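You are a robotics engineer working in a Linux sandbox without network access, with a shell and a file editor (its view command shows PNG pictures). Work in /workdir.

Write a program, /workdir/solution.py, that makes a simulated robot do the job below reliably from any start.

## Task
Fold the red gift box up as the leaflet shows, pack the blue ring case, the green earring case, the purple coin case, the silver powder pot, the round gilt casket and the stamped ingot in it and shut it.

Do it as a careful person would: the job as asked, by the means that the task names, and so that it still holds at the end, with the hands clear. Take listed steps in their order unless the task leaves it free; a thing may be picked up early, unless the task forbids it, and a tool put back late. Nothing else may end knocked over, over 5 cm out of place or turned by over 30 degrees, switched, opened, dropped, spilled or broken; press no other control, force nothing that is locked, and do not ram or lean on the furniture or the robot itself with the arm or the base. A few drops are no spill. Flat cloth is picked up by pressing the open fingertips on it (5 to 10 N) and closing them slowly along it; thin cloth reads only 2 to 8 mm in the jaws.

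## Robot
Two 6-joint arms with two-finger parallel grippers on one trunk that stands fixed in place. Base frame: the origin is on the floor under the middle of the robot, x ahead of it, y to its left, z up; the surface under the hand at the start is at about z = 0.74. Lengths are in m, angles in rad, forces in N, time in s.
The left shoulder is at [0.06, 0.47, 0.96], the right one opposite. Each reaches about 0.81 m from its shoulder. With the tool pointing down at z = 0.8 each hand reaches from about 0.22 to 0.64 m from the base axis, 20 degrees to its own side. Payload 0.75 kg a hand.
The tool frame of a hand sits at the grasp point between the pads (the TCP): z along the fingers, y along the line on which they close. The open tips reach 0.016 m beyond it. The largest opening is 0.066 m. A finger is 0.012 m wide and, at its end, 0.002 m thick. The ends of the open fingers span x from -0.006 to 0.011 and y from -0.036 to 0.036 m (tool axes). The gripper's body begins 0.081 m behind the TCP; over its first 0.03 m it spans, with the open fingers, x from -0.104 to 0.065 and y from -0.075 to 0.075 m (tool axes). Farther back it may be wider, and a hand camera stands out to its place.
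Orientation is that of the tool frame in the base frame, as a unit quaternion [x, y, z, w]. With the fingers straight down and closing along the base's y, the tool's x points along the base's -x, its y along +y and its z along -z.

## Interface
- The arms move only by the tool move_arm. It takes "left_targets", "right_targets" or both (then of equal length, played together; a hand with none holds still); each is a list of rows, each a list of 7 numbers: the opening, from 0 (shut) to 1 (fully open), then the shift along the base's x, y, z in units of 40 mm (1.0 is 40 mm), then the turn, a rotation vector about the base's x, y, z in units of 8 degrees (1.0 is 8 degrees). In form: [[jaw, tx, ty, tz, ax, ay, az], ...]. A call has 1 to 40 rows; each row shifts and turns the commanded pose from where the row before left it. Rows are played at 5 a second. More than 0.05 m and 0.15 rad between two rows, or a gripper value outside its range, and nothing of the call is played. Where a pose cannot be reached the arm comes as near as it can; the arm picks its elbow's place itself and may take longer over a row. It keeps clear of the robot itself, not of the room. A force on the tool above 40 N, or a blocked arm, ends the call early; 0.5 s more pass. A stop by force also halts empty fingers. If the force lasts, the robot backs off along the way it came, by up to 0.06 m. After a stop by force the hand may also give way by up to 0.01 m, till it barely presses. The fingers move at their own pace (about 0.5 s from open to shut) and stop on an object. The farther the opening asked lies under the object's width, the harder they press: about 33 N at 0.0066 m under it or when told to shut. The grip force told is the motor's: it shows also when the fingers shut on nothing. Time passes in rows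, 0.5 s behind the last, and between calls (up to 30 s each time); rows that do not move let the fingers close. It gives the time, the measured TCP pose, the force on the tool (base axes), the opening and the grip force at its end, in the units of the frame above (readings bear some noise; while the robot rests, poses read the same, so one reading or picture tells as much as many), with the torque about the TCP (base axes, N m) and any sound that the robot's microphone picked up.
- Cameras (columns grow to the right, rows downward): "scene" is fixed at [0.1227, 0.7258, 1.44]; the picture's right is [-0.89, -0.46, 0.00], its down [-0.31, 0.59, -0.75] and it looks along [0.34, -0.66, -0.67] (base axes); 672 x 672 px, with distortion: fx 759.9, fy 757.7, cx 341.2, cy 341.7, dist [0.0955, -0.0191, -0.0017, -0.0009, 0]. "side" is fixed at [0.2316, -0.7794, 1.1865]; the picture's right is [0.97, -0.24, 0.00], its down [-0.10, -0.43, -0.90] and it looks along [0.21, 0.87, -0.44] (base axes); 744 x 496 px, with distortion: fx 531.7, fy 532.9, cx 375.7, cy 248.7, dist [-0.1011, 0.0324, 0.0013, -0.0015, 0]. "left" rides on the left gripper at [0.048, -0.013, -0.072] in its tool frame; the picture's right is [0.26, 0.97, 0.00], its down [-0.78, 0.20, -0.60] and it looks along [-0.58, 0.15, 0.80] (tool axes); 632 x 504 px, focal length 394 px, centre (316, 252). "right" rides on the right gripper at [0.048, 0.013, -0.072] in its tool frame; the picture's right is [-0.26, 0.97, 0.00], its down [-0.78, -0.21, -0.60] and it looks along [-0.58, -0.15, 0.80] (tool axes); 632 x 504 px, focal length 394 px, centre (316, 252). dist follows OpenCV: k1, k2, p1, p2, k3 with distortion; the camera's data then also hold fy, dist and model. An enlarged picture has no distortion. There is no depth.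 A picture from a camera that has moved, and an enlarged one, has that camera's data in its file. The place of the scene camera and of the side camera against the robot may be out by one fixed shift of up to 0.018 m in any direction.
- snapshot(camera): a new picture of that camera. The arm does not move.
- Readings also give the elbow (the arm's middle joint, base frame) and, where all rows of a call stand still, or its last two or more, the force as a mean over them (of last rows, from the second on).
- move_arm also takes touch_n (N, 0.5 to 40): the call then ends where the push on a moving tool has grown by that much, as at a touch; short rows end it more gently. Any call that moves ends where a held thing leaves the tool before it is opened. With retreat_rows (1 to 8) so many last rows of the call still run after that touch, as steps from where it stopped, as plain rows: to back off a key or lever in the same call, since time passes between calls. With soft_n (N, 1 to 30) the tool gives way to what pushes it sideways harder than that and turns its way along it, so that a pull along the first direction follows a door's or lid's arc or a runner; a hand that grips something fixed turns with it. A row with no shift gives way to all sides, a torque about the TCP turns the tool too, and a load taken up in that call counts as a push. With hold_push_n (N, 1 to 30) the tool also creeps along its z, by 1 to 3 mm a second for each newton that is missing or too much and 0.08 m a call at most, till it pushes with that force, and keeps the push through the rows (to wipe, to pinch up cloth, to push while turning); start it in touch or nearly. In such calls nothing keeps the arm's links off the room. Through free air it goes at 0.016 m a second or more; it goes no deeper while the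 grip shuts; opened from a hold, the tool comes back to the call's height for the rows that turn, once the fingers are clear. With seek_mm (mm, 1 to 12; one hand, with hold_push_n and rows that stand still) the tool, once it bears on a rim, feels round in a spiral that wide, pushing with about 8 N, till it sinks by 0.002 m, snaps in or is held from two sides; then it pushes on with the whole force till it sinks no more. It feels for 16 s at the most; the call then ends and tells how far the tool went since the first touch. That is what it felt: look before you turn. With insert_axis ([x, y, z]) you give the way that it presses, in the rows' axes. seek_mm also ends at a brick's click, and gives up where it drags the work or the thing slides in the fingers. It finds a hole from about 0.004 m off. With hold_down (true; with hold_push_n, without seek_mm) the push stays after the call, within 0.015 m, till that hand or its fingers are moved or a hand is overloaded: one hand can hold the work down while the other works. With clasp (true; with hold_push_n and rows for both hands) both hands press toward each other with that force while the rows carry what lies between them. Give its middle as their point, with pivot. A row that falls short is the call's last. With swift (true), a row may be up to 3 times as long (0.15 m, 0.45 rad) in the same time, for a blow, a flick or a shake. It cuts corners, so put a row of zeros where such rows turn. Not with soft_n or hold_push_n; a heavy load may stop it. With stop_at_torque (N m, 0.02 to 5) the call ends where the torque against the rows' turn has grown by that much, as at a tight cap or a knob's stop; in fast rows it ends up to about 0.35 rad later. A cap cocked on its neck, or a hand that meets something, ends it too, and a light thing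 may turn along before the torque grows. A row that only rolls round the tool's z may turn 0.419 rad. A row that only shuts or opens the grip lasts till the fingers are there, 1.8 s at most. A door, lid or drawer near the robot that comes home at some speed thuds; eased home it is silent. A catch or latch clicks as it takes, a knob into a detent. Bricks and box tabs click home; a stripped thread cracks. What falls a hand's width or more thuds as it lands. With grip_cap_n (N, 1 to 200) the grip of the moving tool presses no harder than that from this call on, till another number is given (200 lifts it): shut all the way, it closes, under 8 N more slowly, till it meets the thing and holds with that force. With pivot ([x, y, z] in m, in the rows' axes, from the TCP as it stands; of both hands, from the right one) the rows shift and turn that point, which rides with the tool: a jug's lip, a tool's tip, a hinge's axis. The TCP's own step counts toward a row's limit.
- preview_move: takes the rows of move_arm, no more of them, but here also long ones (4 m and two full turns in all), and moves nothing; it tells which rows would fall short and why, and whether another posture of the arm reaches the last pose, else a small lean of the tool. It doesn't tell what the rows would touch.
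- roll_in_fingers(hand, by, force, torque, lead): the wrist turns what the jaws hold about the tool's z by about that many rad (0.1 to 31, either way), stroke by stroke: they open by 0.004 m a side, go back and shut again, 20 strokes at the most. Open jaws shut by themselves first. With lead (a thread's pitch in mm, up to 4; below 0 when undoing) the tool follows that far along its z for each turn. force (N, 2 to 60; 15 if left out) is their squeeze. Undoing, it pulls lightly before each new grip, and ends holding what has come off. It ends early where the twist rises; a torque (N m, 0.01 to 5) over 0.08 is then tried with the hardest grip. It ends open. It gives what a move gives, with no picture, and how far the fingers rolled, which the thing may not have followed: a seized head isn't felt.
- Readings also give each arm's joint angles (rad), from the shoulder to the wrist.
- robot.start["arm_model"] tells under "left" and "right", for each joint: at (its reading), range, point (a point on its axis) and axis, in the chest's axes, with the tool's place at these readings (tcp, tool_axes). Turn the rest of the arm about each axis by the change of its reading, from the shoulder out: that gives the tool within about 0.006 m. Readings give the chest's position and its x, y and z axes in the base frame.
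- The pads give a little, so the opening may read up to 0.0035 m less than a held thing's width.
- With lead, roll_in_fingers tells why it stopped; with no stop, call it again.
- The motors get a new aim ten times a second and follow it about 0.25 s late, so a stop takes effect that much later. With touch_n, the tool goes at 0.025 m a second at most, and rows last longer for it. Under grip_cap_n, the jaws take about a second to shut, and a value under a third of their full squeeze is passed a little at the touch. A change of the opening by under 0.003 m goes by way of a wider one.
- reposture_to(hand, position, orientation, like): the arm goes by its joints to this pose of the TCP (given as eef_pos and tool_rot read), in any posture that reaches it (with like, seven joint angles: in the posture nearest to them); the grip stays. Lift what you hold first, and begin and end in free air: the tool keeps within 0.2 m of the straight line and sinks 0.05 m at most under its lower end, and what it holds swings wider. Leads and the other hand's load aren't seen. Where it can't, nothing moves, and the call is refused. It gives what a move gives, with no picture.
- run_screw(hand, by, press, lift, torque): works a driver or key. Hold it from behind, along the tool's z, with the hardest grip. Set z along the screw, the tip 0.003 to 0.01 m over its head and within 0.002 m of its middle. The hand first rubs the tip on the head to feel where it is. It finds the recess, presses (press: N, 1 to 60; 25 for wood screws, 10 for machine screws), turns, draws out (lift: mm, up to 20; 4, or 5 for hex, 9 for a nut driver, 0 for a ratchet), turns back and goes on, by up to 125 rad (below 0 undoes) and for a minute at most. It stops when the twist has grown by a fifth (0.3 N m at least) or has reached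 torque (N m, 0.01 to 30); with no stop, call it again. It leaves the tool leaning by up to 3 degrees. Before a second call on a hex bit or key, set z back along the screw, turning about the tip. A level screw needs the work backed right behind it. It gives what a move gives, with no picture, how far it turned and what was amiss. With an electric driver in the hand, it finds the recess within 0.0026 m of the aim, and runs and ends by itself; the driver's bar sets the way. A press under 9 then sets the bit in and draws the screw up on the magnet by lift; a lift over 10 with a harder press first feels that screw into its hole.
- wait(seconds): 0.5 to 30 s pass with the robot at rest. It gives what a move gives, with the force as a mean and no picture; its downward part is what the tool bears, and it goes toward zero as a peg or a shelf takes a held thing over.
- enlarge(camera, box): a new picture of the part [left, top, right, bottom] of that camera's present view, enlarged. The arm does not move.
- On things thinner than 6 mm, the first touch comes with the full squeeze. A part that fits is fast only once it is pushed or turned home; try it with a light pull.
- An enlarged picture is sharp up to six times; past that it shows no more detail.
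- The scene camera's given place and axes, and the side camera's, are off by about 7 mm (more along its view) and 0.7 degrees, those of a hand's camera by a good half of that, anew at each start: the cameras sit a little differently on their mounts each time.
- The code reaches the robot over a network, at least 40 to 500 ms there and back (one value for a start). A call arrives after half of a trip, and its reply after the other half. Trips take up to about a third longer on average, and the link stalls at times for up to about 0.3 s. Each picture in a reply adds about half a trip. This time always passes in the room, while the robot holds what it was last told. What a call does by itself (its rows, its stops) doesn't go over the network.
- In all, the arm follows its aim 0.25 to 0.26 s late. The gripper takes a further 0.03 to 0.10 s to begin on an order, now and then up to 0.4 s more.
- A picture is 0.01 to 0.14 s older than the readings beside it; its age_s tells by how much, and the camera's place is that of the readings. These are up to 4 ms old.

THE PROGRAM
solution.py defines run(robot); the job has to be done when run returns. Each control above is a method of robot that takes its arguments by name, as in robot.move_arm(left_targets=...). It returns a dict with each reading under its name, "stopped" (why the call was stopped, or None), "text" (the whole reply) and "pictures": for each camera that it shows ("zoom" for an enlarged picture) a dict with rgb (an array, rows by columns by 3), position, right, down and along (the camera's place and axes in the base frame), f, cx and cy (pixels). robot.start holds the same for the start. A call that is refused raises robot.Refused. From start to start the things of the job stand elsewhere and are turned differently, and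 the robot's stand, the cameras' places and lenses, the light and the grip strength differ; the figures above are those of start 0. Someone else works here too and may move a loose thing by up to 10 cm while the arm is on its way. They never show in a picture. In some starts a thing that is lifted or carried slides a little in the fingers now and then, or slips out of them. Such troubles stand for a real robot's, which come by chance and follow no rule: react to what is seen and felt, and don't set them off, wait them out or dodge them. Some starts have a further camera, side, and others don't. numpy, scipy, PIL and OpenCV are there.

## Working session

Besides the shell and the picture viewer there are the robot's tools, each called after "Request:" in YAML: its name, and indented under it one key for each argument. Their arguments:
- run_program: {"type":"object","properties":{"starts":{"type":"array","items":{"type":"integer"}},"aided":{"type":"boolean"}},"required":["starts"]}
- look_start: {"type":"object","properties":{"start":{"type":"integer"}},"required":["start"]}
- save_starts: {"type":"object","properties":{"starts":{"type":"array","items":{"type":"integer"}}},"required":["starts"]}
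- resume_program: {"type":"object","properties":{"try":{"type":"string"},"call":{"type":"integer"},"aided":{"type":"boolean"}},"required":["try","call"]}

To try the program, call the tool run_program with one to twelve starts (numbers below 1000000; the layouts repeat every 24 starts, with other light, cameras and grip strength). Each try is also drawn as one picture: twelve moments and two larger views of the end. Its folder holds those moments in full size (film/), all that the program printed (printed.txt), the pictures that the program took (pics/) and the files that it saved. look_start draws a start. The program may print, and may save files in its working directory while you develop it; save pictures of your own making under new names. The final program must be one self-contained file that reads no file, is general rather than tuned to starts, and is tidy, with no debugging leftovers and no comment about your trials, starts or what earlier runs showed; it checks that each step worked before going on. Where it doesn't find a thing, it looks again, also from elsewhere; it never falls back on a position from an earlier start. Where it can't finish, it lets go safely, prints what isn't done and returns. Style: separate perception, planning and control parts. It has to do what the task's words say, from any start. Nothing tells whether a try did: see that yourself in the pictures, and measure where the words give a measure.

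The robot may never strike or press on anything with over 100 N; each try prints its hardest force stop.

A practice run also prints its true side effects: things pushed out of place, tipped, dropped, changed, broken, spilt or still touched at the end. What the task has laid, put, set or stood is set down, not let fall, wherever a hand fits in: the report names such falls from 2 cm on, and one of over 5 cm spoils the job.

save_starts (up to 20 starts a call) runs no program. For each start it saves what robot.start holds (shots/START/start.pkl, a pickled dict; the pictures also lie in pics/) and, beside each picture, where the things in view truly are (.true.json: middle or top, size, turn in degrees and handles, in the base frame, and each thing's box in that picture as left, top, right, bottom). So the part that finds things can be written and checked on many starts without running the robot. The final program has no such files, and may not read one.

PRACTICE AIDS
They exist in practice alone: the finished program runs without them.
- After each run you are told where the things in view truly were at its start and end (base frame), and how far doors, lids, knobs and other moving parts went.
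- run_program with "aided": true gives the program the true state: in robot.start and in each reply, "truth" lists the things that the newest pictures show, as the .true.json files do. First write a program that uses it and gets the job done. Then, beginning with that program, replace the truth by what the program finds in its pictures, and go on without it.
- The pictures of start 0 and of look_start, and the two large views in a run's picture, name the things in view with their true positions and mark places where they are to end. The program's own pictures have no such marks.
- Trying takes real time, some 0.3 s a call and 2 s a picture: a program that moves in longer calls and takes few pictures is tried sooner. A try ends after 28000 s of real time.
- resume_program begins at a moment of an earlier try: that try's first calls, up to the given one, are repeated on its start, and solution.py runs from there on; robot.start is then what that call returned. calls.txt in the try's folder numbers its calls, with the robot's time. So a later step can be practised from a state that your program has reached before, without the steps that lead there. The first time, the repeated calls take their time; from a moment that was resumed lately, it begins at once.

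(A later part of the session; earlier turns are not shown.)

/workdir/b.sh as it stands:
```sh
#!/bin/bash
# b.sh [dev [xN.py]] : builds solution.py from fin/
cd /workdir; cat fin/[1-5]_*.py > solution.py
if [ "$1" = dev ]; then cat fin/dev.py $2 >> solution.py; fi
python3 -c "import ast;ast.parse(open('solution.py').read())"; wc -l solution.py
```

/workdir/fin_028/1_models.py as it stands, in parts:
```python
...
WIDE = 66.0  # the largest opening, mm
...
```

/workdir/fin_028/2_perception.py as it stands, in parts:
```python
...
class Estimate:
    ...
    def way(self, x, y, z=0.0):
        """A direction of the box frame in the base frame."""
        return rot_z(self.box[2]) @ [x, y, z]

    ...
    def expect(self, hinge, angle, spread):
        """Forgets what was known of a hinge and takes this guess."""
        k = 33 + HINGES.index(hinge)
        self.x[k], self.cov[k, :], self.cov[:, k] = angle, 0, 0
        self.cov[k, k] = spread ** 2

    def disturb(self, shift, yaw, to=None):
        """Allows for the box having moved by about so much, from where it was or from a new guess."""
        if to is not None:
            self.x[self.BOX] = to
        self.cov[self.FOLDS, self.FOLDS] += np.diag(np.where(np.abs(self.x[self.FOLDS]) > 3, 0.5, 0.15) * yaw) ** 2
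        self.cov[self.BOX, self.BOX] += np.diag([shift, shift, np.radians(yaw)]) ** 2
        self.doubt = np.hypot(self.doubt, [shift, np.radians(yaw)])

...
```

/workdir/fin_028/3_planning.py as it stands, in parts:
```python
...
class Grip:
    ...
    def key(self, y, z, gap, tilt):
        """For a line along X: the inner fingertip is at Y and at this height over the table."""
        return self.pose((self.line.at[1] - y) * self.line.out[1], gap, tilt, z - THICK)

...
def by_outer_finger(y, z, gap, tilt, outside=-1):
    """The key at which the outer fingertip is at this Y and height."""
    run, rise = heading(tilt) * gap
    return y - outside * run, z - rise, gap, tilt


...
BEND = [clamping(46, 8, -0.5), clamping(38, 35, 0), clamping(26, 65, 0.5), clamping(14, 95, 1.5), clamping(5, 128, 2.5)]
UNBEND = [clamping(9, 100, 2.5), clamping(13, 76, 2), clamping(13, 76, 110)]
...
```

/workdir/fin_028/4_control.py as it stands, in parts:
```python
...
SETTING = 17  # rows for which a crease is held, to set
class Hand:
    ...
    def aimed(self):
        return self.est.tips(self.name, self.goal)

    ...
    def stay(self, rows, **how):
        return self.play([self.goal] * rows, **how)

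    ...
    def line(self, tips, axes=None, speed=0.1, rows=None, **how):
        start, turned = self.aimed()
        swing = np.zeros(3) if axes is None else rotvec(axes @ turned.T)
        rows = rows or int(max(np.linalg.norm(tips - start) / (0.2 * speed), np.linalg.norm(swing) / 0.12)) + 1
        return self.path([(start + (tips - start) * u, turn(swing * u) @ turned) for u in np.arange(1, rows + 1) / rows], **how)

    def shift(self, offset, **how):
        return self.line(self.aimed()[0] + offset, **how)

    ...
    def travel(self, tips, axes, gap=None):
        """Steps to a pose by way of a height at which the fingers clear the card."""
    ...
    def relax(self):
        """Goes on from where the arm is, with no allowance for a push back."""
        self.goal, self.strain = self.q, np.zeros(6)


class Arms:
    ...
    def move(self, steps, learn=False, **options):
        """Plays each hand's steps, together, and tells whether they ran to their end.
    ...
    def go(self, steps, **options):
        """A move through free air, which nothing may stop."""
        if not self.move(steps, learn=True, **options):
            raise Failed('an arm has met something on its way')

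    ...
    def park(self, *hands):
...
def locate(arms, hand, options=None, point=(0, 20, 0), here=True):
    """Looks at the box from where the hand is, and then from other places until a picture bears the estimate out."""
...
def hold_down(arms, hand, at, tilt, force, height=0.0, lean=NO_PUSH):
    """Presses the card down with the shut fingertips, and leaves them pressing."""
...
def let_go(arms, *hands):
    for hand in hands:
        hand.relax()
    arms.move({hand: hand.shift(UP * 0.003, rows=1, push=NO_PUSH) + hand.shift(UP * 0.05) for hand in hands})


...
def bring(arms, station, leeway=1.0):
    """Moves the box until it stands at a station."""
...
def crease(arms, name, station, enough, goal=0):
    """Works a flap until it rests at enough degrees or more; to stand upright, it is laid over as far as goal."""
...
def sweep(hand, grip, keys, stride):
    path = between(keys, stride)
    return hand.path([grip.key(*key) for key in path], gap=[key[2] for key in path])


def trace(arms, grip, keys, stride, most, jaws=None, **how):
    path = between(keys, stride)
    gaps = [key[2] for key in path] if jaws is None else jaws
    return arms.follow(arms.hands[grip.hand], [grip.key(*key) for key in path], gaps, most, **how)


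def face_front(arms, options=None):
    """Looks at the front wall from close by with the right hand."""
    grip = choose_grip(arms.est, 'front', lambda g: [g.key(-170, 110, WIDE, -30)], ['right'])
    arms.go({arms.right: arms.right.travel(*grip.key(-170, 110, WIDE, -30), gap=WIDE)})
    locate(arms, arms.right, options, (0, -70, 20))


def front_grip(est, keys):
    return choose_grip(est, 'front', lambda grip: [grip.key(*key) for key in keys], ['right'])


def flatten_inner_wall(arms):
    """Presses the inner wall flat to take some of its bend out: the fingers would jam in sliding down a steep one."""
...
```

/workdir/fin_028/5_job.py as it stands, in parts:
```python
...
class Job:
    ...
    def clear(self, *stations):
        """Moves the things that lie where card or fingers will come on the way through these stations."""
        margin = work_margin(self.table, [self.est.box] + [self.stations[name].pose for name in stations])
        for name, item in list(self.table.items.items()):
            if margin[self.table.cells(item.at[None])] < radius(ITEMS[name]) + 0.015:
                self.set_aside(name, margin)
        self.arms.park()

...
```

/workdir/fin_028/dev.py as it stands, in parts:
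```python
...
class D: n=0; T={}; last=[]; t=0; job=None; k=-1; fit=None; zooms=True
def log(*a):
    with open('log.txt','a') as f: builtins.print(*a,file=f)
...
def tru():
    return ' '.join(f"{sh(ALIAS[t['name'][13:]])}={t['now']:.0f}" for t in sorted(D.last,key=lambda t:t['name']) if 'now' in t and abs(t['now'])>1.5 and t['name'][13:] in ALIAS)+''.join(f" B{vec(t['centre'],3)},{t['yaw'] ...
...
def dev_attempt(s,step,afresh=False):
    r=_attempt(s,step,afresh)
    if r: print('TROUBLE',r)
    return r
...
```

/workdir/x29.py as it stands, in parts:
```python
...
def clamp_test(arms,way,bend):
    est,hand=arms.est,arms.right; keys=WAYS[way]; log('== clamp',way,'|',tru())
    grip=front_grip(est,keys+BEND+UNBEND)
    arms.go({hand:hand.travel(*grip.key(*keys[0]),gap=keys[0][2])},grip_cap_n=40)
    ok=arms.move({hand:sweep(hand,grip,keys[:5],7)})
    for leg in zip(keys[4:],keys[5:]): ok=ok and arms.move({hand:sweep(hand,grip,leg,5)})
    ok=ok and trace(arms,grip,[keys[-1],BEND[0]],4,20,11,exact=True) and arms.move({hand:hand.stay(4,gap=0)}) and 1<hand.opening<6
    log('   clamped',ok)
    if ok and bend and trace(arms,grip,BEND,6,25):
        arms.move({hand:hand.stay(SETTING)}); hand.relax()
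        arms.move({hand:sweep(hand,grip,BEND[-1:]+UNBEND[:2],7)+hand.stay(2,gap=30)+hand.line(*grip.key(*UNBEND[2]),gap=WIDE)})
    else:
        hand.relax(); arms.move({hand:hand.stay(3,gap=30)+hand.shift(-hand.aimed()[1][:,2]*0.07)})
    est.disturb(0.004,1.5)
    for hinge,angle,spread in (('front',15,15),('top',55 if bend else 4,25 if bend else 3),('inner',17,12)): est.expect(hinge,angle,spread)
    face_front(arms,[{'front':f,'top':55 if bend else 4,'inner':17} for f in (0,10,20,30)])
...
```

```bash
cd /workdir; cat > x30.py <<'EOF'

def O(*keys): return [by_outer_finger(*k) for k in keys]
HEAD=O((-182,34,56,-42),(-180,6,56,-42),(-152,6,56,-42),(-150,24,50,-42),(-144,32,42,-42))
WAYS={'A':(O((-144,32,42,-42),(-122,6,36,-42),(-112,5.5,30,-42)),O((-112,5.5,30,-42),(-111,10,14,-42),(-109.5,17,12,-42),(-106,26,11,-39))),
      'B':(O((-144,32,42,-42),(-122,6,36,-42),(-112,5.5,36,-42)),O((-112,5.5,36,-42),(-110,15,30,-42),(-106,24,22,-38),(-103,30,14,-36)))}
def clamp_test(arms,way,bend):
    est,hand=arms.est,arms.right; under,up=WAYS[way]; log('== clamp',way,'|',tru())
    grip=front_grip(est,HEAD+under+up+BEND+UNBEND)
    arms.go({hand:hand.travel(*grip.key(*HEAD[0]),gap=HEAD[0][2])},grip_cap_n=40)
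    ok=arms.move({hand:sweep(hand,grip,HEAD,7)})
    ok=ok and trace(arms,grip,under,6,18,exact=True) and trace(arms,grip,up,5,18)
    ok=ok and trace(arms,grip,[up[-1],BEND[0]],4,20,11,exact=True) and arms.move({hand:hand.stay(4,gap=0)}) and 1<hand.opening<6
    log('   clamped',ok)
    if ok and bend and trace(arms,grip,BEND,6,25):
        arms.move({hand:hand.stay(SETTING)}); hand.relax()
        arms.move({hand:sweep(hand,grip,BEND[-1:]+UNBEND[:2],7)+hand.stay(2,gap=30)+hand.line(*grip.key(*UNBEND[2]),gap=WIDE)})
    else:
        hand.relax(); arms.move({hand:hand.stay(3,gap=30)+hand.shift(-hand.aimed()[1][:,2]*0.07)})
    est.disturb(0.004,1.5)
    for hinge,angle,spread in (('front',15,15),('top',55 if bend else 4,25 if bend else 3),('inner',17,12)): est.expect(hinge,angle,spread)
    face_front(arms,[{'front':f,'top':55 if bend else 4,'inner':17} for f in (0,10,20,30)])
def test(job):
    arms,est=job.arms,job.est; st=job.stations['front']; job.clear('front'); locate(arms,arms.left,here=False)
    ks=[0,1,2,3,4,5,6,8,9,10,11,12]; i=ks.index(D.k); way=list(WAYS)[i%2]; kind=i//4
    crease(arms,'inner',st,(14,24,24)[kind])
    def hold():
        bring(arms,st,2); locate(arms,arms.left,here=False); hold_down(arms,arms.left,(10,50),44,24,lean=est.way(0,-2)); face_front(arms)
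    hold()
    if kind==2 and i>=10: flatten_inner_wall(arms)
    clamp_test(arms,way,True)
    let_go(arms,arms.left); arms.park()
Job.steps=lambda s:[('survey',s.survey),('test',partial(test,s))]
Job.attempt=lambda s,step,afresh=False:None if afresh else dev_attempt(s,step)
EOF
./b.sh dev x30.py
```

```text
2499 solution.py
```

Request:
run_program:
  starts: [0,1,2,3,4,5,6,8,9,10,11,12]
  aided: true

```text
start 0: the program ran to its end; ended at 289 s after 133 calls; force stops 0; side effects: none; picture: runs/030_start0/film.png
truly, at the start (base frame, m): red gift box middle [0.438, -0.005, 0.741], turned 19.0 degrees; blue ring case middle [0.552, 0.461, 0.75], turned 47.0 degrees; red gift box inside top [0.438, -0.004, 0.743], turned 19.0 degrees; green earring case middle [0.59, 0.241, 0.749], turned -49.0 degrees; purple coin case middle [0.335, -0.35, 0.748], turned 166.0 degrees; silver powder pot middle [0.438, 0.351, 0.75], turned -133.0 degrees; round gilt casket middle [0.392, -0.256, 0.75], turned -58.0 degrees; stamped ingot middle [0.494, -0.247, 0.748], turned -142.0 degrees; red gift box left front ear middle [0.356, -0.134, 0.741], turned to -0.0 degrees (shut 90.0, open 0.0); red gift box left side middle [0.325, -0.044, 0.741], turned to 0.0 degrees (shut 90.0, open 0.0); red gift box left lid wing middle [0.275, 0.132, 0.741], turned to 0.0 degrees (shut 90.0, open 0.0); red gift box lid middle [0.38, 0.165, 0.741], turned to -0.0 degrees (shut 90.0, open 0.0); red gift box left back ear middle [0.295, 0.043, 0.741], turned to 0.0 degrees (shut 90.0, open 0.0); red gift box back wall middle [0.408, 0.082, 0.741], turned to -0.0 degrees (shut 90.0, open 0.0); red gift box lid flap middle [0.353, 0.244, 0.741], turned to 0.0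 degrees (shut 90.0, open 0.0); red gift box front wall middle [0.469, -0.093, 0.741], turned to -0.0 degrees (shut 90.0, open 0.0)
truly, at the end (base frame, m): red gift box middle [0.415, -0.052, 0.741], turned 8.0 degrees; blue ring case middle [0.552, 0.461, 0.75], turned 47.0 degrees; red gift box inside top [0.415, -0.05, 0.743], turned 8.0 degrees; green earring case middle [0.59, 0.241, 0.749], turned -49.0 degrees; purple coin case middle [0.335, -0.35, 0.748], turned 166.0 degrees; silver powder pot middle [0.438, 0.351, 0.75], turned -133.0 degrees; round gilt casket middle [0.42, -0.34, 0.75], turned -58.0 degrees; stamped ingot middle [0.497, -0.329, 0.748], turned -149.0 degrees; red gift box lid flap middle [0.381, 0.209, 0.742], turned to 0.1 degrees (shut 90.0, open 0.0); red gift box inner wall middle [0.431, -0.166, 0.782], turned to 21.8 degrees (shut 90.0, open 0.0); red gift box left front ear middle [0.309, -0.161, 0.742], turned to 0.0 degrees (shut 90.0, open 0.0); red gift box wall top middle [0.431, -0.166, 0.756], turned to 59.4 degrees (shut 90.0, open 0.0); red gift box front wall middle [0.428, -0.143, 0.747], turned to 13.3 degrees (shut 90.0, open 0.0); red gift box lid middle [0.392, 0.127, 0.741], turned to -0.0 degrees (shut 90.0, open 0.0); red gift box left lid wing middle [0.283, 0.116, 0.742], turned to 0.4 degrees (shut 90.0, open 0.0); wooden cloth tray middle [0.455, -0.605, 0.75], turned 0.0 degrees
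truly, parts that move: red gift box left front ear turns from 90 (shut) to 0 (open) degrees: -0 at the start, -0 to 0.1 on the way, 0 at the end; red gift box left side turns from 90 (shut) to 0 (open) degrees: 0 at the start, 0 to 0.2 on the way, 0.2 at the end; red gift box left lid wing turns from 90 (shut) to 0 (open) degrees: 0 at the start, 0 to 0.4 on the way, 0.4 at the end; red gift box lid turns from 90 (shut) to 0 (open) degrees: -0 at the start, -0.2 to -0 on the way, -0 at the end; red gift box left back ear turns from 90 (shut) to 0 (open) degrees: 0 at the start, 0 to 1.3 on the way, 1.3 at the end; red gift box back wall turns from 90 (shut) to 0 (open) degrees: -0 at the start, -0.1 to 5.8 on the way, 0 at the end; red gift box lid flap turns from 90 (shut) to 0 (open) degrees: 0 at the start, 0 to 0.1 on the way, 0.1 at the end; red gift box front wall turns from 90 (shut) to 0 (open) degrees: -0 at the start, -0.2 to 55.5 on the way, 13.3 at the end
The box is folded, packed and shut.

start 1: the program ran to its end; ended at 238 s after 114 calls; force stops 0; side effects: none; picture: runs/030_start1/film.png
truly, at the start (base frame, m): red gift box middle [0.475, 0.004, 0.741], turned -6.0 degrees; blue ring case middle [0.583, 0.388, 0.75], turned -68.0 degrees; red gift box inside top [0.475, 0.006, 0.743], turned -6.0 degrees; green earring case middle [0.32, 0.223, 0.749], turned 86.0 degrees; purple coin case middle [0.568, -0.333, 0.748], turned 163.0 degrees; silver powder pot middle [0.431, 0.338, 0.75], turned -172.0 degrees; round gilt casket middle [0.379, -0.24, 0.75], turned 47.0 degrees; stamped ingot middle [0.368, -0.331, 0.748], turned 59.0 degrees; red gift box inner wall middle [0.46, -0.141, 0.741], turned to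 -0.0 degrees (shut 90.0, open 0.0); red gift box left front ear middle [0.346, -0.078, 0.741], turned to -0.0 degrees (shut 90.0, open 0.0); red gift box wall top middle [0.463, -0.115, 0.741], turned to -0.0 degrees (shut 90.0, open 0.0); red gift box front wall middle [0.465, -0.088, 0.741], turned to -0.0 degrees (shut 90.0, open 0.0); red gift box left back ear middle [0.365, 0.108, 0.741], turned to 0.0 degrees (shut 90.0, open 0.0); red gift box left lid wing middle [0.384, 0.197, 0.741], turned to 0.0 degrees (shut 90.0, open 0.0); red gift box left side middle [0.355, 0.016, 0.741], turned to 0.0 degrees (shut 90.0, open 0.0); red gift box back wall middle [0.484, 0.097, 0.741], turned to -0.0 degrees (shut 90.0, open 0.0)
truly, at the end (base frame, m): red gift box middle [0.408, -0.049, 0.741], turned -3.0 degrees; blue ring case middle [0.583, 0.388, 0.75], turned -68.0 degrees; red gift box inside top [0.408, -0.048, 0.743], turned -3.0 degrees; green earring case middle [0.333, 0.311, 0.749], turned 149.0 degrees; purple coin case middle [0.568, -0.333, 0.748], turned 163.0 degrees; silver powder pot middle [0.431, 0.338, 0.75], turned -172.0 degrees; round gilt casket middle [0.481, -0.283, 0.75], turned 47.0 degrees; stamped ingot middle [0.368, -0.331, 0.748], turned 59.0 degrees; red gift box inner wall middle [0.402, -0.168, 0.779], turned to 17.9 degrees (shut 90.0, open 0.0); red gift box lid flap middle [0.421, 0.214, 0.742], turned to 0.1 degrees (shut 90.0, open 0.0); red gift box wall top middle [0.402, -0.166, 0.753], turned to 59.3 degrees (shut 90.0, open 0.0); red gift box left lid wing middle [0.307, 0.139, 0.742], turned to 0.2 degrees (shut 90.0, open 0.0); red gift box left front ear middle [0.283, -0.138, 0.742], turned to 0.2 degrees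 (shut 90.0, open 0.0); red gift box front wall middle [0.403, -0.142, 0.745], turned to 9.6 degrees (shut 90.0, open 0.0); red gift box lid middle [0.417, 0.131, 0.742], turned to -0.3 degrees (shut 90.0, open 0.0); wooden cloth tray middle [0.455, -0.605, 0.75], turned 0.0 degrees
truly, parts that move: red gift box inner wall turns from 90 (shut) to 0 (open) degrees: -0 at the start, -0 to 52.2 on the way, 17.9 at the end; red gift box left front ear turns from 90 (shut) to 0 (open) degrees: -0 at the start, -0 to 0.2 on the way, 0.2 at the end; red gift box wall top turns from 90 (shut) to 0 (open) degrees: -0 at the start, -0 to 105.6 on the way, 59.3 at the end; red gift box front wall turns from 90 (shut) to 0 (open) degrees: -0 at the start, -0.3 to 47.7 on the way, 9.6 at the end; red gift box left back ear turns from 90 (shut) to 0 (open) degrees: 0 at the start, 0 to 1.4 on the way, 1.4 at the end; red gift box left lid wing turns from 90 (shut) to 0 (open) degrees: 0 at the start, 0 to 0.2 on the way, 0.2 at the end; red gift box left side turns from 90 (shut) to 0 (open) degrees: 0 at the start, 0 to 0.1 on the way, 0.1 at the end; red gift box back wall turns from 90 (shut) to 0 (open) degrees: -0 at the start, -0.1 to 1.5 on the way, 0.2 at the end
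The box is folded, packed and shut.

start 2: the program ran to its end; ended at 233 s after 115 calls; force stops 0; side effects: none; picture: runs/030_start2/film.png
truly, at the start (base frame, m): red gift box middle [0.425, 0.047, 0.741], turned -24.0 degrees; blue ring case middle [0.467, 0.39, 0.75], turned -166.0 degrees; red gift box inside top [0.426, 0.049, 0.743], turned -24.0 degrees; green earring case middle [0.371, 0.373, 0.749], turned 4.0 degrees; purple coin case middle [0.479, -0.193, 0.748], turned -29.0 degrees; silver powder pot middle [0.451, 0.467, 0.75], turned -173.0 degrees; round gilt casket middle [0.547, -0.199, 0.75], turned -59.0 degrees; stamped ingot middle [0.36, -0.398, 0.748], turned -117.0 degrees; red gift box left front ear middle [0.277, 0.01, 0.741], turned to -0.0 degrees (shut 90.0, open 0.0); red gift box inner wall middle [0.365, -0.086, 0.741], turned to 0.0 degrees (shut 90.0, open 0.0); red gift box wall top middle [0.376, -0.062, 0.741], turned to -0.0 degrees (shut 90.0, open 0.0); red gift box front wall middle [0.387, -0.037, 0.741], turned to -0.0 degrees (shut 90.0, open 0.0); red gift box left side middle [0.316, 0.097, 0.741], turned to 0.0 degrees (shut 90.0, open 0.0); red gift box right front ear middle [0.495, -0.089, 0.741], turned to -0.0 degrees (shut 90.0, open 0.0); red gift box left back ear middle [0.354, 0.181, 0.741], turned to 0.0 degrees (shut 90.0, open 0.0); red gift box right side middle [0.534, -0.003, 0.741], turned to 0.0 degrees (shut 90.0, open 0.0)
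truly, at the end (base frame, m): red gift box middle [0.409, -0.054, 0.742], turned -2.0 degrees; blue ring case middle [0.467, 0.39, 0.75], turned -166.0 degrees; red gift box inside top [0.409, -0.053, 0.743], turned -2.0 degrees; green earring case middle [0.371, 0.373, 0.749], turned 4.0 degrees; purple coin case middle [0.503, -0.289, 0.748], turned -62.0 degrees; silver powder pot middle [0.451, 0.467, 0.75], turned -173.0 degrees; round gilt casket middle [0.583, -0.299, 0.75], turned -58.0 degrees; stamped ingot middle [0.36, -0.398, 0.748], turned -117.0 degrees; red gift box inner wall middle [0.405, -0.171, 0.781], turned to 15.1 degrees (shut 90.0, open 0.0); red gift box lid flap middle [0.418, 0.209, 0.742], turned to 0.3 degrees (shut 90.0, open 0.0); red gift box wall top middle [0.405, -0.17, 0.755], turned to 62.0 degrees (shut 90.0, open 0.0); red gift box front wall middle [0.406, -0.147, 0.747], turned to 12.6 degrees (shut 90.0, open 0.0); red gift box left front ear middle [0.286, -0.145, 0.742], turned to 0.2 degrees (shut 90.0, open 0.0); wooden cloth tray middle [0.455, -0.555, 0.75], turned 0.0 degrees; red gift box left lid wing middle [0.306, 0.132, 0.742], turned to 0.2 degrees (shut 90.0, open 0.0); red gift box lid middle [0.415, 0.126, 0.742], turned to -0.0 degrees (shut 90.0, open 0.0)
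truly, parts that move: red gift box left front ear turns from 90 (shut) to 0 (open) degrees: -0 at the start, -0 to 0.2 on the way, 0.2 at the end; red gift box inner wall turns from 90 (shut) to 0 (open) degrees: 0 at the start, 0 to 27.2 on the way, 15.1 at the end; red gift box wall top turns from 90 (shut) to 0 (open) degrees: -0 at the start, -0 to 108.9 on the way, 62 at the end; red gift box front wall turns from 90 (shut) to 0 (open) degrees: -0 at the start, -0.2 to 51.7 on the way, 12.6 at the end; red gift box left side turns from 90 (shut) to 0 (open) degrees: 0 at the start, 0 to 0.2 on the way, 0.2 at the end; red gift box right front ear turns from 90 (shut) to 0 (open) degrees: -0 at the start, -0 to -0 on the way, 0 at the end; red gift box left back ear turns from 90 (shut) to 0 (open) degrees: 0 at the start, 0 to 1.3 on the way, 1.3 at the end; red gift box right side turns from 90 (shut) to 0 (open) degrees: 0 at the start, 0 to 0.1 on the way, 0.1 at the end
The box is folded, packed and shut.

start 3: the program ran to its end; ended at 211 s after 95 calls; force stops 0; side effects: none; picture: runs/030_start3/film.png
truly, at the start (base frame, m): red gift box middle [0.447, -0.121, 0.741], turned -11.0 degrees; blue ring case middle [0.544, 0.217, 0.75], turned 103.0 degrees; red gift box inside top [0.447, -0.119, 0.743], turned -11.0 degrees; green earring case middle [0.403, 0.402, 0.749], turned 153.0 degrees; purple coin case middle [0.437, -0.362, 0.748], turned 47.0 degrees; silver powder pot middle [0.365, 0.329, 0.75], turned 140.0 degrees; round gilt casket middle [0.416, -0.472, 0.75], turned 180.0 degrees; stamped ingot middle [0.536, -0.367, 0.748], turned -124.0 degrees; red gift box wall top middle [0.425, -0.238,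 0.741], turned to -0.0 degrees (shut 90.0, open 0.0); red gift box left lid wing middle [0.373, 0.079, 0.741], turned to 0.0 degrees (shut 90.0, open 0.0); red gift box front wall middle [0.43, -0.212, 0.741], turned to -0.0 degrees (shut 90.0, open 0.0); red gift box inner wall middle [0.42, -0.264, 0.741], turned to -0.0 degrees (shut 90.0, open 0.0); red gift box left back ear middle [0.346, -0.008, 0.741], turned to 0.0 degrees (shut 90.0, open 0.0); red gift box left front ear middle [0.312, -0.192, 0.741], turned to -0.0 degrees (shut 90.0, open 0.0); red gift box lid middle [0.48, 0.056, 0.741], turned to -0.0 degrees (shut 90.0, open 0.0); red gift box right front ear middle [0.547, -0.236, 0.741], turned to -0.0 degrees (shut 90.0, open 0.0)
truly, at the end (base frame, m): red gift box middle [0.419, -0.064, 0.741], turned -1.0 degrees; blue ring case middle [0.563, 0.298, 0.75], turned -30.0 degrees; red gift box inside top [0.419, -0.062, 0.743], turned -1.0 degrees; green earring case middle [0.403, 0.402, 0.749], turned 153.0 degrees; purple coin case middle [0.437, -0.362, 0.748], turned 47.0 degrees; silver powder pot middle [0.365, 0.329, 0.75], turned 140.0 degrees; round gilt casket middle [0.416, -0.472, 0.75], turned 180.0 degrees; stamped ingot middle [0.536, -0.367, 0.748], turned -124.0 degrees; red gift box inner wall middle [0.416, -0.18, 0.784], turned to 15.4 degrees (shut 90.0, open 0.0); red gift box wall top middle [0.416, -0.179, 0.758], turned to 59.4 degrees (shut 90.0, open 0.0); red gift box lid flap middle [0.426, 0.199, 0.742], turned to 0.1 degrees (shut 90.0, open 0.0); red gift box left front ear middle [0.297, -0.156, 0.742], turned to 0.1 degrees (shut 90.0, open 0.0); red gift box front wall middle [0.417, -0.156, 0.748], turned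 to 15.8 degrees (shut 90.0, open 0.0); red gift box left lid wing middle [0.315, 0.122, 0.742], turned to 0.2 degrees (shut 90.0, open 0.0); red gift box lid middle [0.424, 0.116, 0.742], turned to -0.2 degrees (shut 90.0, open 0.0); red gift box right front ear middle [0.537, -0.162, 0.742], turned to 0.1 degrees (shut 90.0, open 0.0)
truly, parts that move: red gift box wall top turns from 90 (shut) to 0 (open) degrees: -0 at the start, -0 to 104.5 on the way, 59.4 at the end; red gift box left lid wing turns from 90 (shut) to 0 (open) degrees: 0 at the start, 0 to 0.2 on the way, 0.2 at the end; red gift box front wall turns from 90 (shut) to 0 (open) degrees: -0 at the start, -0.2 to 51.4 on the way, 15.8 at the end; red gift box inner wall turns from 90 (shut) to 0 (open) degrees: -0 at the start, -0 to 47.9 on the way, 15.4 at the end; red gift box left back ear turns from 90 (shut) to 0 (open) degrees: 0 at the start, 0 to 1.4 on the way, 1.3 at the end; red gift box left front ear turns from 90 (shut) to 0 (open) degrees: -0 at the start, -0 to 0.1 on the way, 0.1 at the end; red gift box lid turns from 90 (shut) to 0 (open) degrees: -0 at the start, -0.3 to 0.1 on the way, -0.2 at the end; red gift box right front ear turns from 90 (shut) to 0 (open) degrees: -0 at the start, -0 to 0.1 on the way, 0.1 at the end
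The box is folded, packed and shut.

start 4: the program ran to its end; ended at 255 s after 112 calls; force stops 0; side effects: none; picture: runs/030_start4/film.png
truly, at the start (base frame, m): red gift box middle [0.447, -0.114, 0.741], turned 13.0 degrees; blue ring case middle [0.497, 0.233, 0.75], turned -35.0 degrees; red gift box inside top [0.446, -0.113, 0.743], turned 13.0 degrees; green earring case middle [0.581, 0.237, 0.749], turned -33.0 degrees; purple coin case middle [0.474, -0.474, 0.748], turned 153.0 degrees; silver powder pot middle [0.379, 0.29, 0.75], turned -54.0 degrees; round gilt casket middle [0.482, -0.402, 0.75], turned -148.0 degrees; stamped ingot middle [0.305, -0.223, 0.748], turned 89.0 degrees; red gift box lid flap middle [0.388, 0.142, 0.741], turned to 0.0 degrees (shut 90.0, open 0.0); red gift box left lid wing middle [0.299, 0.039, 0.741], turned to 0.0 degrees (shut 90.0, open 0.0); red gift box lid middle [0.406, 0.061, 0.741], turned to -0.0 degrees (shut 90.0, open 0.0); red gift box inner wall middle [0.48, -0.257, 0.741], turned to -0.0 degrees (shut 90.0, open 0.0); red gift box wall top middle [0.474, -0.231, 0.741], turned to -0.0 degrees (shut 90.0, open 0.0); red gift box back wall middle [0.426, -0.024, 0.741], turned to -0.0 degrees (shut 90.0, open 0.0); red gift box left front ear middle [0.351, -0.234, 0.741], turned to -0.0 degrees (shut 90.0, open 0.0); red gift box left back ear middle [0.309, -0.051, 0.741], turned to 0.0 degrees (shut 90.0, open 0.0)
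truly, at the end (base frame, m): red gift box middle [0.412, -0.051, 0.741], turned 3.0 degrees; blue ring case middle [0.49, 0.314, 0.75], turned -29.0 degrees; red gift box inside top [0.412, -0.049, 0.743], turned 3.0 degrees; green earring case middle [0.581, 0.237, 0.749], turned -33.0 degrees; purple coin case middle [0.474, -0.474, 0.748], turned 153.0 degrees; silver powder pot middle [0.379, 0.29, 0.75], turned -54.0 degrees; round gilt casket middle [0.482, -0.402, 0.75], turned -148.0 degrees; stamped ingot middle [0.335, -0.328, 0.748], turned 29.0 degrees; red gift box lid flap middle [0.396, 0.212, 0.742], turned to 0.3 degrees (shut 90.0, open 0.0); red gift box inner wall middle [0.419, -0.166, 0.782], turned to 25.6 degrees (shut 90.0, open 0.0); red gift box wall top middle [0.419, -0.167, 0.756], turned to 54.7 degrees (shut 90.0, open 0.0); red gift box left front ear middle [0.298, -0.153, 0.742], turned to 0.1 degrees (shut 90.0, open 0.0); red gift box front wall middle [0.417, -0.143, 0.747], turned to 14.1 degrees (shut 90.0, open 0.0); red gift box left lid wing middle [0.292, 0.126, 0.742], turned to 0.2 degrees (shut 90.0, open 0.0); red gift box lid middle [0.401, 0.129, 0.742], turned to -0.0 degrees (shut 90.0, open 0.0); red gift box right lid wing middle [0.51, 0.139, 0.742], turned to 0.2 degrees (shut 90.0, open 0.0)
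truly, parts that move: red gift box lid flap turns from 90 (shut) to 0 (open) degrees: 0 at the start, 0 to 0.3 on the way, 0.3 at the end; red gift box left lid wing turns from 90 (shut) to 0 (open) degrees: 0 at the start, 0 to 0.2 on the way, 0.2 at the end; red gift box lid turns from 90 (shut) to 0 (open) degrees: -0 at the start, -0.3 to 0.1 on the way, -0 at the end; red gift box inner wall turns from 90 (shut) to 0 (open) degrees: -0 at the start, -0 to 69.3 on the way, 25.6 at the end; red gift box wall top turns from 90 (shut) to 0 (open) degrees: -0 at the start, -0 to 96.4 on the way, 54.7 at the end; red gift box back wall turns from 90 (shut) to 0 (open) degrees: -0 at the start, -0.1 to 5.2 on the way, 0 at the end; red gift box left front ear turns from 90 (shut) to 0 (open) degrees: -0 at the start, -0 to 0.1 on the way, 0.1 at the end; red gift box left back ear turns from 90 (shut) to 0 (open) degrees: 0 at the start, 0 to 1.4 on the way, 1.3 at the end
The box is folded, packed and shut.

start 5: the program ran to its end; ended at 210 s after 103 calls; force stops 0; side effects: none; picture: runs/030_start5/film.png
truly, at the start (base frame, m): red gift box middle [0.456, -0.042, 0.741], turned 3.0 degrees; blue ring case middle [0.622, 0.405, 0.75], turned 167.0 degrees; red gift box inside top [0.456, -0.041, 0.743], turned 3.0 degrees; green earring case middle [0.334, 0.342, 0.749], turned 64.0 degrees; purple coin case middle [0.418, -0.273, 0.748], turned 38.0 degrees; silver powder pot middle [0.409, 0.334, 0.75], turned -176.0 degrees; round gilt casket middle [0.585, -0.263, 0.75], turned -178.0 degrees; stamped ingot middle [0.425, -0.357, 0.748], turned -3.0 degrees; red gift box left front ear middle [0.341, -0.143, 0.741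], turned to -0.0 degrees (shut 90.0, open 0.0); red gift box left side middle [0.336, -0.049, 0.741], turned to 0.0 degrees (shut 90.0, open 0.0); red gift box lid middle [0.446, 0.138, 0.741], turned to -0.0 degrees (shut 90.0, open 0.0); red gift box left lid wing middle [0.337, 0.135, 0.741], turned to 0.0 degrees (shut 90.0, open 0.0); red gift box lid flap middle [0.442, 0.221, 0.741], turned to 0.0 degrees (shut 90.0, open 0.0); red gift box back wall middle [0.451, 0.05, 0.741], turned to -0.0 degrees (shut 90.0, open 0.0); red gift box front wall middle [0.461, -0.135, 0.741], turned to -0.0 degrees (shut 90.0, open 0.0); red gift box left back ear middle [0.331, 0.043, 0.741], turned to 0.0 degrees (shut 90.0, open 0.0)
truly, at the end (base frame, m): red gift box middle [0.41, -0.052, 0.741], turned 1.0 degrees; blue ring case middle [0.622, 0.405, 0.75], turned 167.0 degrees; red gift box inside top [0.41, -0.05, 0.743], turned 1.0 degrees; green earring case middle [0.334, 0.342, 0.749], turned 64.0 degrees; purple coin case middle [0.498, -0.295, 0.748], turned 28.0 degrees; silver powder pot middle [0.409, 0.334, 0.75], turned -176.0 degrees; round gilt casket middle [0.585, -0.263, 0.75], turned -178.0 degrees; stamped ingot middle [0.425, -0.357, 0.748], turned -3.0 degrees; red gift box lid flap middle [0.407, 0.212, 0.742], turned to 0.2 degrees (shut 90.0, open 0.0); red gift box inner wall middle [0.411, -0.17, 0.779], turned to 26.7 degrees (shut 90.0, open 0.0); red gift box wall top middle [0.411, -0.168, 0.753], turned to 53.3 degrees (shut 90.0, open 0.0); red gift box left front ear middle [0.291, -0.148, 0.742], turned to 0.0 degrees (shut 90.0, open 0.0); red gift box left lid wing middle [0.298, 0.13, 0.742], turned to 0.2 degrees (shut 90.0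, open 0.0); red gift box front wall middle [0.411, -0.144, 0.746], turned to 10.3 degrees (shut 90.0, open 0.0); red gift box lid middle [0.408, 0.129, 0.741], turned to -0.0 degrees (shut 90.0, open 0.0); wooden cloth tray middle [0.455, -0.605, 0.75], turned 0.0 degrees
truly, parts that move: red gift box left front ear turns from 90 (shut) to 0 (open) degrees: -0 at the start, -0 to 0.1 on the way, 0 at the end; red gift box left side turns from 90 (shut) to 0 (open) degrees: 0 at the start, 0 to 0.1 on the way, 0.1 at the end; red gift box lid turns from 90 (shut) to 0 (open) degrees: -0 at the start, -0.2 to -0 on the way, -0 at the end; red gift box left lid wing turns from 90 (shut) to 0 (open) degrees: 0 at the start, 0 to 0.2 on the way, 0.2 at the end; red gift box lid flap turns from 90 (shut) to 0 (open) degrees: 0 at the start, 0 to 0.2 on the way, 0.2 at the end; red gift box back wall turns from 90 (shut) to 0 (open) degrees: -0 at the start, -0.1 to 2.6 on the way, 0 at the end; red gift box front wall turns from 90 (shut) to 0 (open) degrees: -0 at the start, -0.3 to 49.1 on the way, 10.3 at the end; red gift box left back ear turns from 90 (shut) to 0 (open) degrees: 0 at the start, 0 to 1.3 on the way, 1.3 at the end
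The box is folded, packed and shut.

start 6: the program ran to its end; ended at 228 s after 106 calls; force stops 0; side effects: none; picture: runs/030_start6/film.png
truly, at the start (base frame, m): red gift box middle [0.455, -0.005, 0.741], turned 2.0 degrees; blue ring case middle [0.34, 0.334, 0.75], turned -166.0 degrees; red gift box inside top [0.455, -0.003, 0.743], turned 2.0 degrees; green earring case middle [0.563, 0.363, 0.749], turned -60.0 degrees; purple coin case middle [0.408, -0.257, 0.748], turned 154.0 degrees; silver powder pot middle [0.446, 0.339, 0.75], turned -56.0 degrees; round gilt casket middle [0.56, -0.212, 0.75], turned -21.0 degrees; stamped ingot middle [0.506, -0.301, 0.748], turned 147.0 degrees; red gift box lid flap middle [0.444, 0.258, 0.741], turned to 0.0 degrees (shut 90.0, open 0.0); red gift box left front ear middle [0.339, -0.104, 0.741], turned to -0.0 degrees (shut 90.0, open 0.0); red gift box lid middle [0.447, 0.175, 0.741], turned to -0.0 degrees (shut 90.0, open 0.0); red gift box left side middle [0.335, -0.01, 0.741], turned to 0.0 degrees (shut 90.0, open 0.0); red gift box left lid wing middle [0.338, 0.174, 0.741], turned to 0.0 degrees (shut 90.0, open 0.0); red gift box wall top middle [0.46, -0.124, 0.741], turned to -0.0 degrees (shut 90.0, open 0.0); red gift box front wall middle [0.458, -0.098, 0.741], turned to -0.0 degrees (shut 90.0, open 0.0); red gift box inner wall middle [0.461, -0.151, 0.741], turned to -0.0 degrees (shut 90.0, open 0.0)
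truly, at the end (base frame, m): red gift box middle [0.413, -0.047, 0.741], turned 0.0 degrees; blue ring case middle [0.34, 0.334, 0.75], turned -166.0 degrees; red gift box inside top [0.413, -0.045, 0.743], turned 0.0 degrees; green earring case middle [0.563, 0.363, 0.749], turned -60.0 degrees; purple coin case middle [0.406, -0.351, 0.748], turned 120.0 degrees; silver powder pot middle [0.446, 0.339, 0.75], turned -56.0 degrees; round gilt casket middle [0.56, -0.212, 0.75], turned -21.0 degrees; stamped ingot middle [0.506, -0.301, 0.748], turned 147.0 degrees; red gift box lid flap middle [0.412, 0.216, 0.742], turned to 0.3 degrees (shut 90.0, open 0.0); red gift box inner wall middle [0.414, -0.163, 0.78], turned to 21.1 degrees (shut 90.0, open 0.0); red gift box wall top middle [0.414, -0.163, 0.754], turned to 60.7 degrees (shut 90.0, open 0.0); red gift box left front ear middle [0.293, -0.142, 0.742], turned to 0.2 degrees (shut 90.0, open 0.0); red gift box left lid wing middle [0.303, 0.136, 0.742], turned to 0.3 degrees (shut 90.0, open 0.0); red gift box front wall middle [0.413, -0.139, 0.746], turned to 11.0 degrees (shut 90.0, open 0.0); red gift box lid middle [0.412, 0.133, 0.742], turned to -0.1 degrees (shut 90.0, open 0.0); wooden cloth tray middle [0.455, -0.605, 0.75], turned 0.0 degrees
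truly, parts that move: red gift box lid flap turns from 90 (shut) to 0 (open) degrees: 0 at the start, 0 to 0.3 on the way, 0.3 at the end; red gift box left front ear turns from 90 (shut) to 0 (open) degrees: -0 at the start, -0 to 0.2 on the way, 0.2 at the end; red gift box lid turns from 90 (shut) to 0 (open) degrees: -0 at the start, -0.4 to 0.1 on the way, -0.1 at the end; red gift box left side turns from 90 (shut) to 0 (open) degrees: 0 at the start, 0 to 0.2 on the way, 0.2 at the end; red gift box left lid wing turns from 90 (shut) to 0 (open) degrees: 0 at the start, 0 to 0.3 on the way, 0.3 at the end; red gift box wall top turns from 90 (shut) to 0 (open) degrees: -0 at the start, -0 to 106.1 on the way, 60.7 at the end; red gift box front wall turns from 90 (shut) to 0 (open) degrees: -0 at the start, -0.3 to 52.6 on the way, 11 at the end; red gift box inner wall turns from 90 (shut) to 0 (open) degrees: -0 at the start, -0 to 60.3 on the way, 21.1 at the end
The box is folded, packed and shut.

start 8: the program ran to its end; ended at 281 s after 129 calls; force stops 1, the hardest at 40 N; side effects: none; picture: runs/030_start8/film.png
truly, at the start (base frame, m): red gift box middle [0.455, 0.085, 0.741], turned 25.0 degrees; blue ring case middle [0.509, 0.388, 0.75], turned 87.0 degrees; red gift box inside top [0.455, 0.086, 0.743], turned 25.0 degrees; green earring case middle [0.402, 0.513, 0.749], turned 126.0 degrees; purple coin case middle [0.525, -0.331, 0.748], turned 17.0 degrees; silver powder pot middle [0.634, 0.44, 0.75], turned -158.0 degrees; round gilt casket middle [0.432, -0.143, 0.75], turned -45.0 degrees; stamped ingot middle [0.528, -0.183, 0.748], turned -16.0 degrees; red gift box left front ear middle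 [0.387, -0.052, 0.741], turned to -0.0 degrees (shut 90.0, open 0.0); red gift box left side middle [0.346, 0.034, 0.741], turned to 0.0 degrees (shut 90.0, open 0.0); red gift box front wall middle [0.495, 0.001, 0.741], turned to -0.0 degrees (shut 90.0, open 0.0); red gift box wall top middle [0.506, -0.024, 0.741], turned to -0.0 degrees (shut 90.0, open 0.0); red gift box left back ear middle [0.308, 0.118, 0.741], turned to 0.0 degrees (shut 90.0, open 0.0); red gift box inner wall middle [0.517, -0.048, 0.741], turned to -0.0 degrees (shut 90.0, open 0.0); red gift box right lid wing middle [0.477, 0.297, 0.741], turned to 0.0 degrees (shut 90.0, open 0.0); red gift box back wall middle [0.416, 0.169, 0.741], turned to -0.0 degrees (shut 90.0, open 0.0)
truly, at the end (base frame, m): red gift box middle [0.409, -0.043, 0.741], turned 2.0 degrees; blue ring case middle [0.509, 0.388, 0.75], turned 87.0 degrees; red gift box inside top [0.409, -0.042, 0.743], turned 2.0 degrees; green earring case middle [0.402, 0.513, 0.749], turned 126.0 degrees; purple coin case middle [0.525, -0.331, 0.748], turned 17.0 degrees; silver powder pot middle [0.634, 0.44, 0.75], turned -158.0 degrees; round gilt casket middle [0.424, -0.343, 0.75], turned -60.0 degrees; stamped ingot middle [0.345, -0.342, 0.748], turned 30.0 degrees; red gift box lid flap middle [0.399, 0.22, 0.742], turned to 0.4 degrees (shut 90.0, open 0.0); red gift box inner wall middle [0.413, -0.157, 0.78], turned to 22.1 degrees (shut 90.0, open 0.0); wooden cloth tray middle [0.455, -0.505, 0.75], turned 0.0 degrees; red gift box wall top middle [0.413, -0.159, 0.754], turned to 64.7 degrees (shut 90.0, open 0.0); red gift box left front ear middle [0.292, -0.143, 0.742], turned to 0.3 degrees (shut 90.0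, open 0.0); red gift box left lid wing middle [0.292, 0.135, 0.742], turned to 0.9 degrees (shut 90.0, open 0.0); red gift box lid middle [0.402, 0.137, 0.741], turned to -0.0 degrees (shut 90.0, open 0.0); red gift box front wall middle [0.412, -0.136, 0.746], turned to 11.4 degrees (shut 90.0, open 0.0)
truly, parts that move: red gift box left front ear turns from 90 (shut) to 0 (open) degrees: -0 at the start, -0 to 0.3 on the way, 0.3 at the end; red gift box left side turns from 90 (shut) to 0 (open) degrees: 0 at the start, 0 to 0.2 on the way, 0.2 at the end; red gift box front wall turns from 90 (shut) to 0 (open) degrees: -0 at the start, -0.8 to 47.8 on the way, 11.4 at the end; red gift box wall top turns from 90 (shut) to 0 (open) degrees: -0 at the start, -0 to 112.8 on the way, 64.7 at the end; red gift box left back ear turns from 90 (shut) to 0 (open) degrees: 0 at the start, 0 to 1.4 on the way, 1.3 at the end; red gift box inner wall turns from 90 (shut) to 0 (open) degrees: -0 at the start, -0 to 73.3 on the way, 22.1 at the end; red gift box right lid wing turns from 90 (shut) to 0 (open) degrees: 0 at the start, 0 to 0.4 on the way, 0.4 at the end; red gift box back wall turns from 90 (shut) to 0 (open) degrees: -0 at the start, -0.1 to 2.1 on the way, 0 at the end
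The box is folded, packed and shut.

start 9: the program ran to its end; ended at 238 s after 104 calls; force stops 0; side effects: none; picture: runs/030_start9/film.png
truly, at the start (base frame, m): red gift box middle [0.419, -0.042, 0.741], turned 7.0 degrees; blue ring case middle [0.664, 0.365, 0.75], turned -158.0 degrees; red gift box inside top [0.419, -0.04, 0.743], turned 7.0 degrees; green earring case middle [0.483, 0.416, 0.749], turned 84.0 degrees; purple coin case middle [0.399, -0.418, 0.748], turned 163.0 degrees; silver powder pot middle [0.416, 0.374, 0.75], turned -161.0 degrees; round gilt casket middle [0.571, -0.289, 0.75], turned -100.0 degrees; stamped ingot middle [0.46, -0.252, 0.748], turned 50.0 degrees; red gift box left front ear middle [0.311, -0.15, 0.741], turned to -0.0 degrees (shut 90.0, open 0.0); red gift box left lid wing middle [0.289, 0.127, 0.741], turned to 0.0 degrees (shut 90.0, open 0.0); red gift box lid middle [0.398, 0.137, 0.741], turned to -0.0 degrees (shut 90.0, open 0.0); red gift box left side middle [0.3, -0.056, 0.741], turned to 0.0 degrees (shut 90.0, open 0.0); red gift box left back ear middle [0.289, 0.036, 0.741], turned to 0.0 degrees (shut 90.0, open 0.0); red gift box front wall middle [0.43, -0.134, 0.741], turned to -0.0 degrees (shut 90.0, open 0.0); red gift box wall top middle [0.433, -0.161, 0.741], turned to -0.0 degrees (shut 90.0, open 0.0); red gift box back wall middle [0.408, 0.05, 0.741], turned to -0.0 degrees (shut 90.0, open 0.0)
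truly, at the end (base frame, m): red gift box middle [0.403, -0.05, 0.742], turned 4.0 degrees; blue ring case middle [0.664, 0.365, 0.75], turned -158.0 degrees; red gift box inside top [0.403, -0.048, 0.743], turned 4.0 degrees; green earring case middle [0.483, 0.416, 0.749], turned 84.0 degrees; purple coin case middle [0.399, -0.418, 0.748], turned 163.0 degrees; silver powder pot middle [0.416, 0.374, 0.75], turned -161.0 degrees; round gilt casket middle [0.571, -0.289, 0.75], turned -100.0 degrees; stamped ingot middle [0.492, -0.327, 0.748], turned 29.0 degrees; red gift box lid flap middle [0.383, 0.213, 0.742], turned to 0.1 degrees (shut 90.0, open 0.0); red gift box inner wall middle [0.412, -0.165, 0.782], turned to 24.2 degrees (shut 90.0, open 0.0); red gift box wall top middle [0.412, -0.165, 0.756], turned to 56.2 degrees (shut 90.0, open 0.0); red gift box left front ear middle [0.29, -0.154, 0.742], turned to 0.6 degrees (shut 90.0, open 0.0); red gift box front wall middle [0.41, -0.142, 0.747], turned to 13.5 degrees (shut 90.0, open 0.0); red gift box lid middle [0.389, 0.13, 0.742], turned to -0.0 degrees (shut 90.0, open 0.0); red gift box left lid wing middle [0.28, 0.125, 0.742], turned to 0.1 degrees (shut 90.0, open 0.0); wooden cloth tray middle [0.455, -0.605, 0.75], turned 0.0 degrees
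truly, parts that move: red gift box left front ear turns from 90 (shut) to 0 (open) degrees: -0 at the start, -0 to 0.6 on the way, 0.6 at the end; red gift box left lid wing turns from 90 (shut) to 0 (open) degrees: 0 at the start, 0 to 0.1 on the way, 0.1 at the end; red gift box lid turns from 90 (shut) to 0 (open) degrees: -0 at the start, -0.2 to 0.1 on the way, -0 at the end; red gift box left side turns from 90 (shut) to 0 (open) degrees: 0 at the start, 0 to 0.1 on the way, 0.1 at the end; red gift box left back ear turns from 90 (shut) to 0 (open) degrees: 0 at the start, 0 to 1.3 on the way, 1.3 at the end; red gift box front wall turns from 90 (shut) to 0 (open) degrees: -0 at the start, -0.8 to 52.9 on the way, 13.5 at the end; red gift box wall top turns from 90 (shut) to 0 (open) degrees: -0 at the start, -0 to 98.6 on the way, 56.2 at the end; red gift box back wall turns from 90 (shut) to 0 (open) degrees: -0 at the start, -0 to 8.3 on the way, -0 at the end
The box is folded, packed and shut.

start 10: the program ran to its end; ended at 258 s after 109 calls; force stops 0; side effects: none; picture: runs/030_start10/film.png
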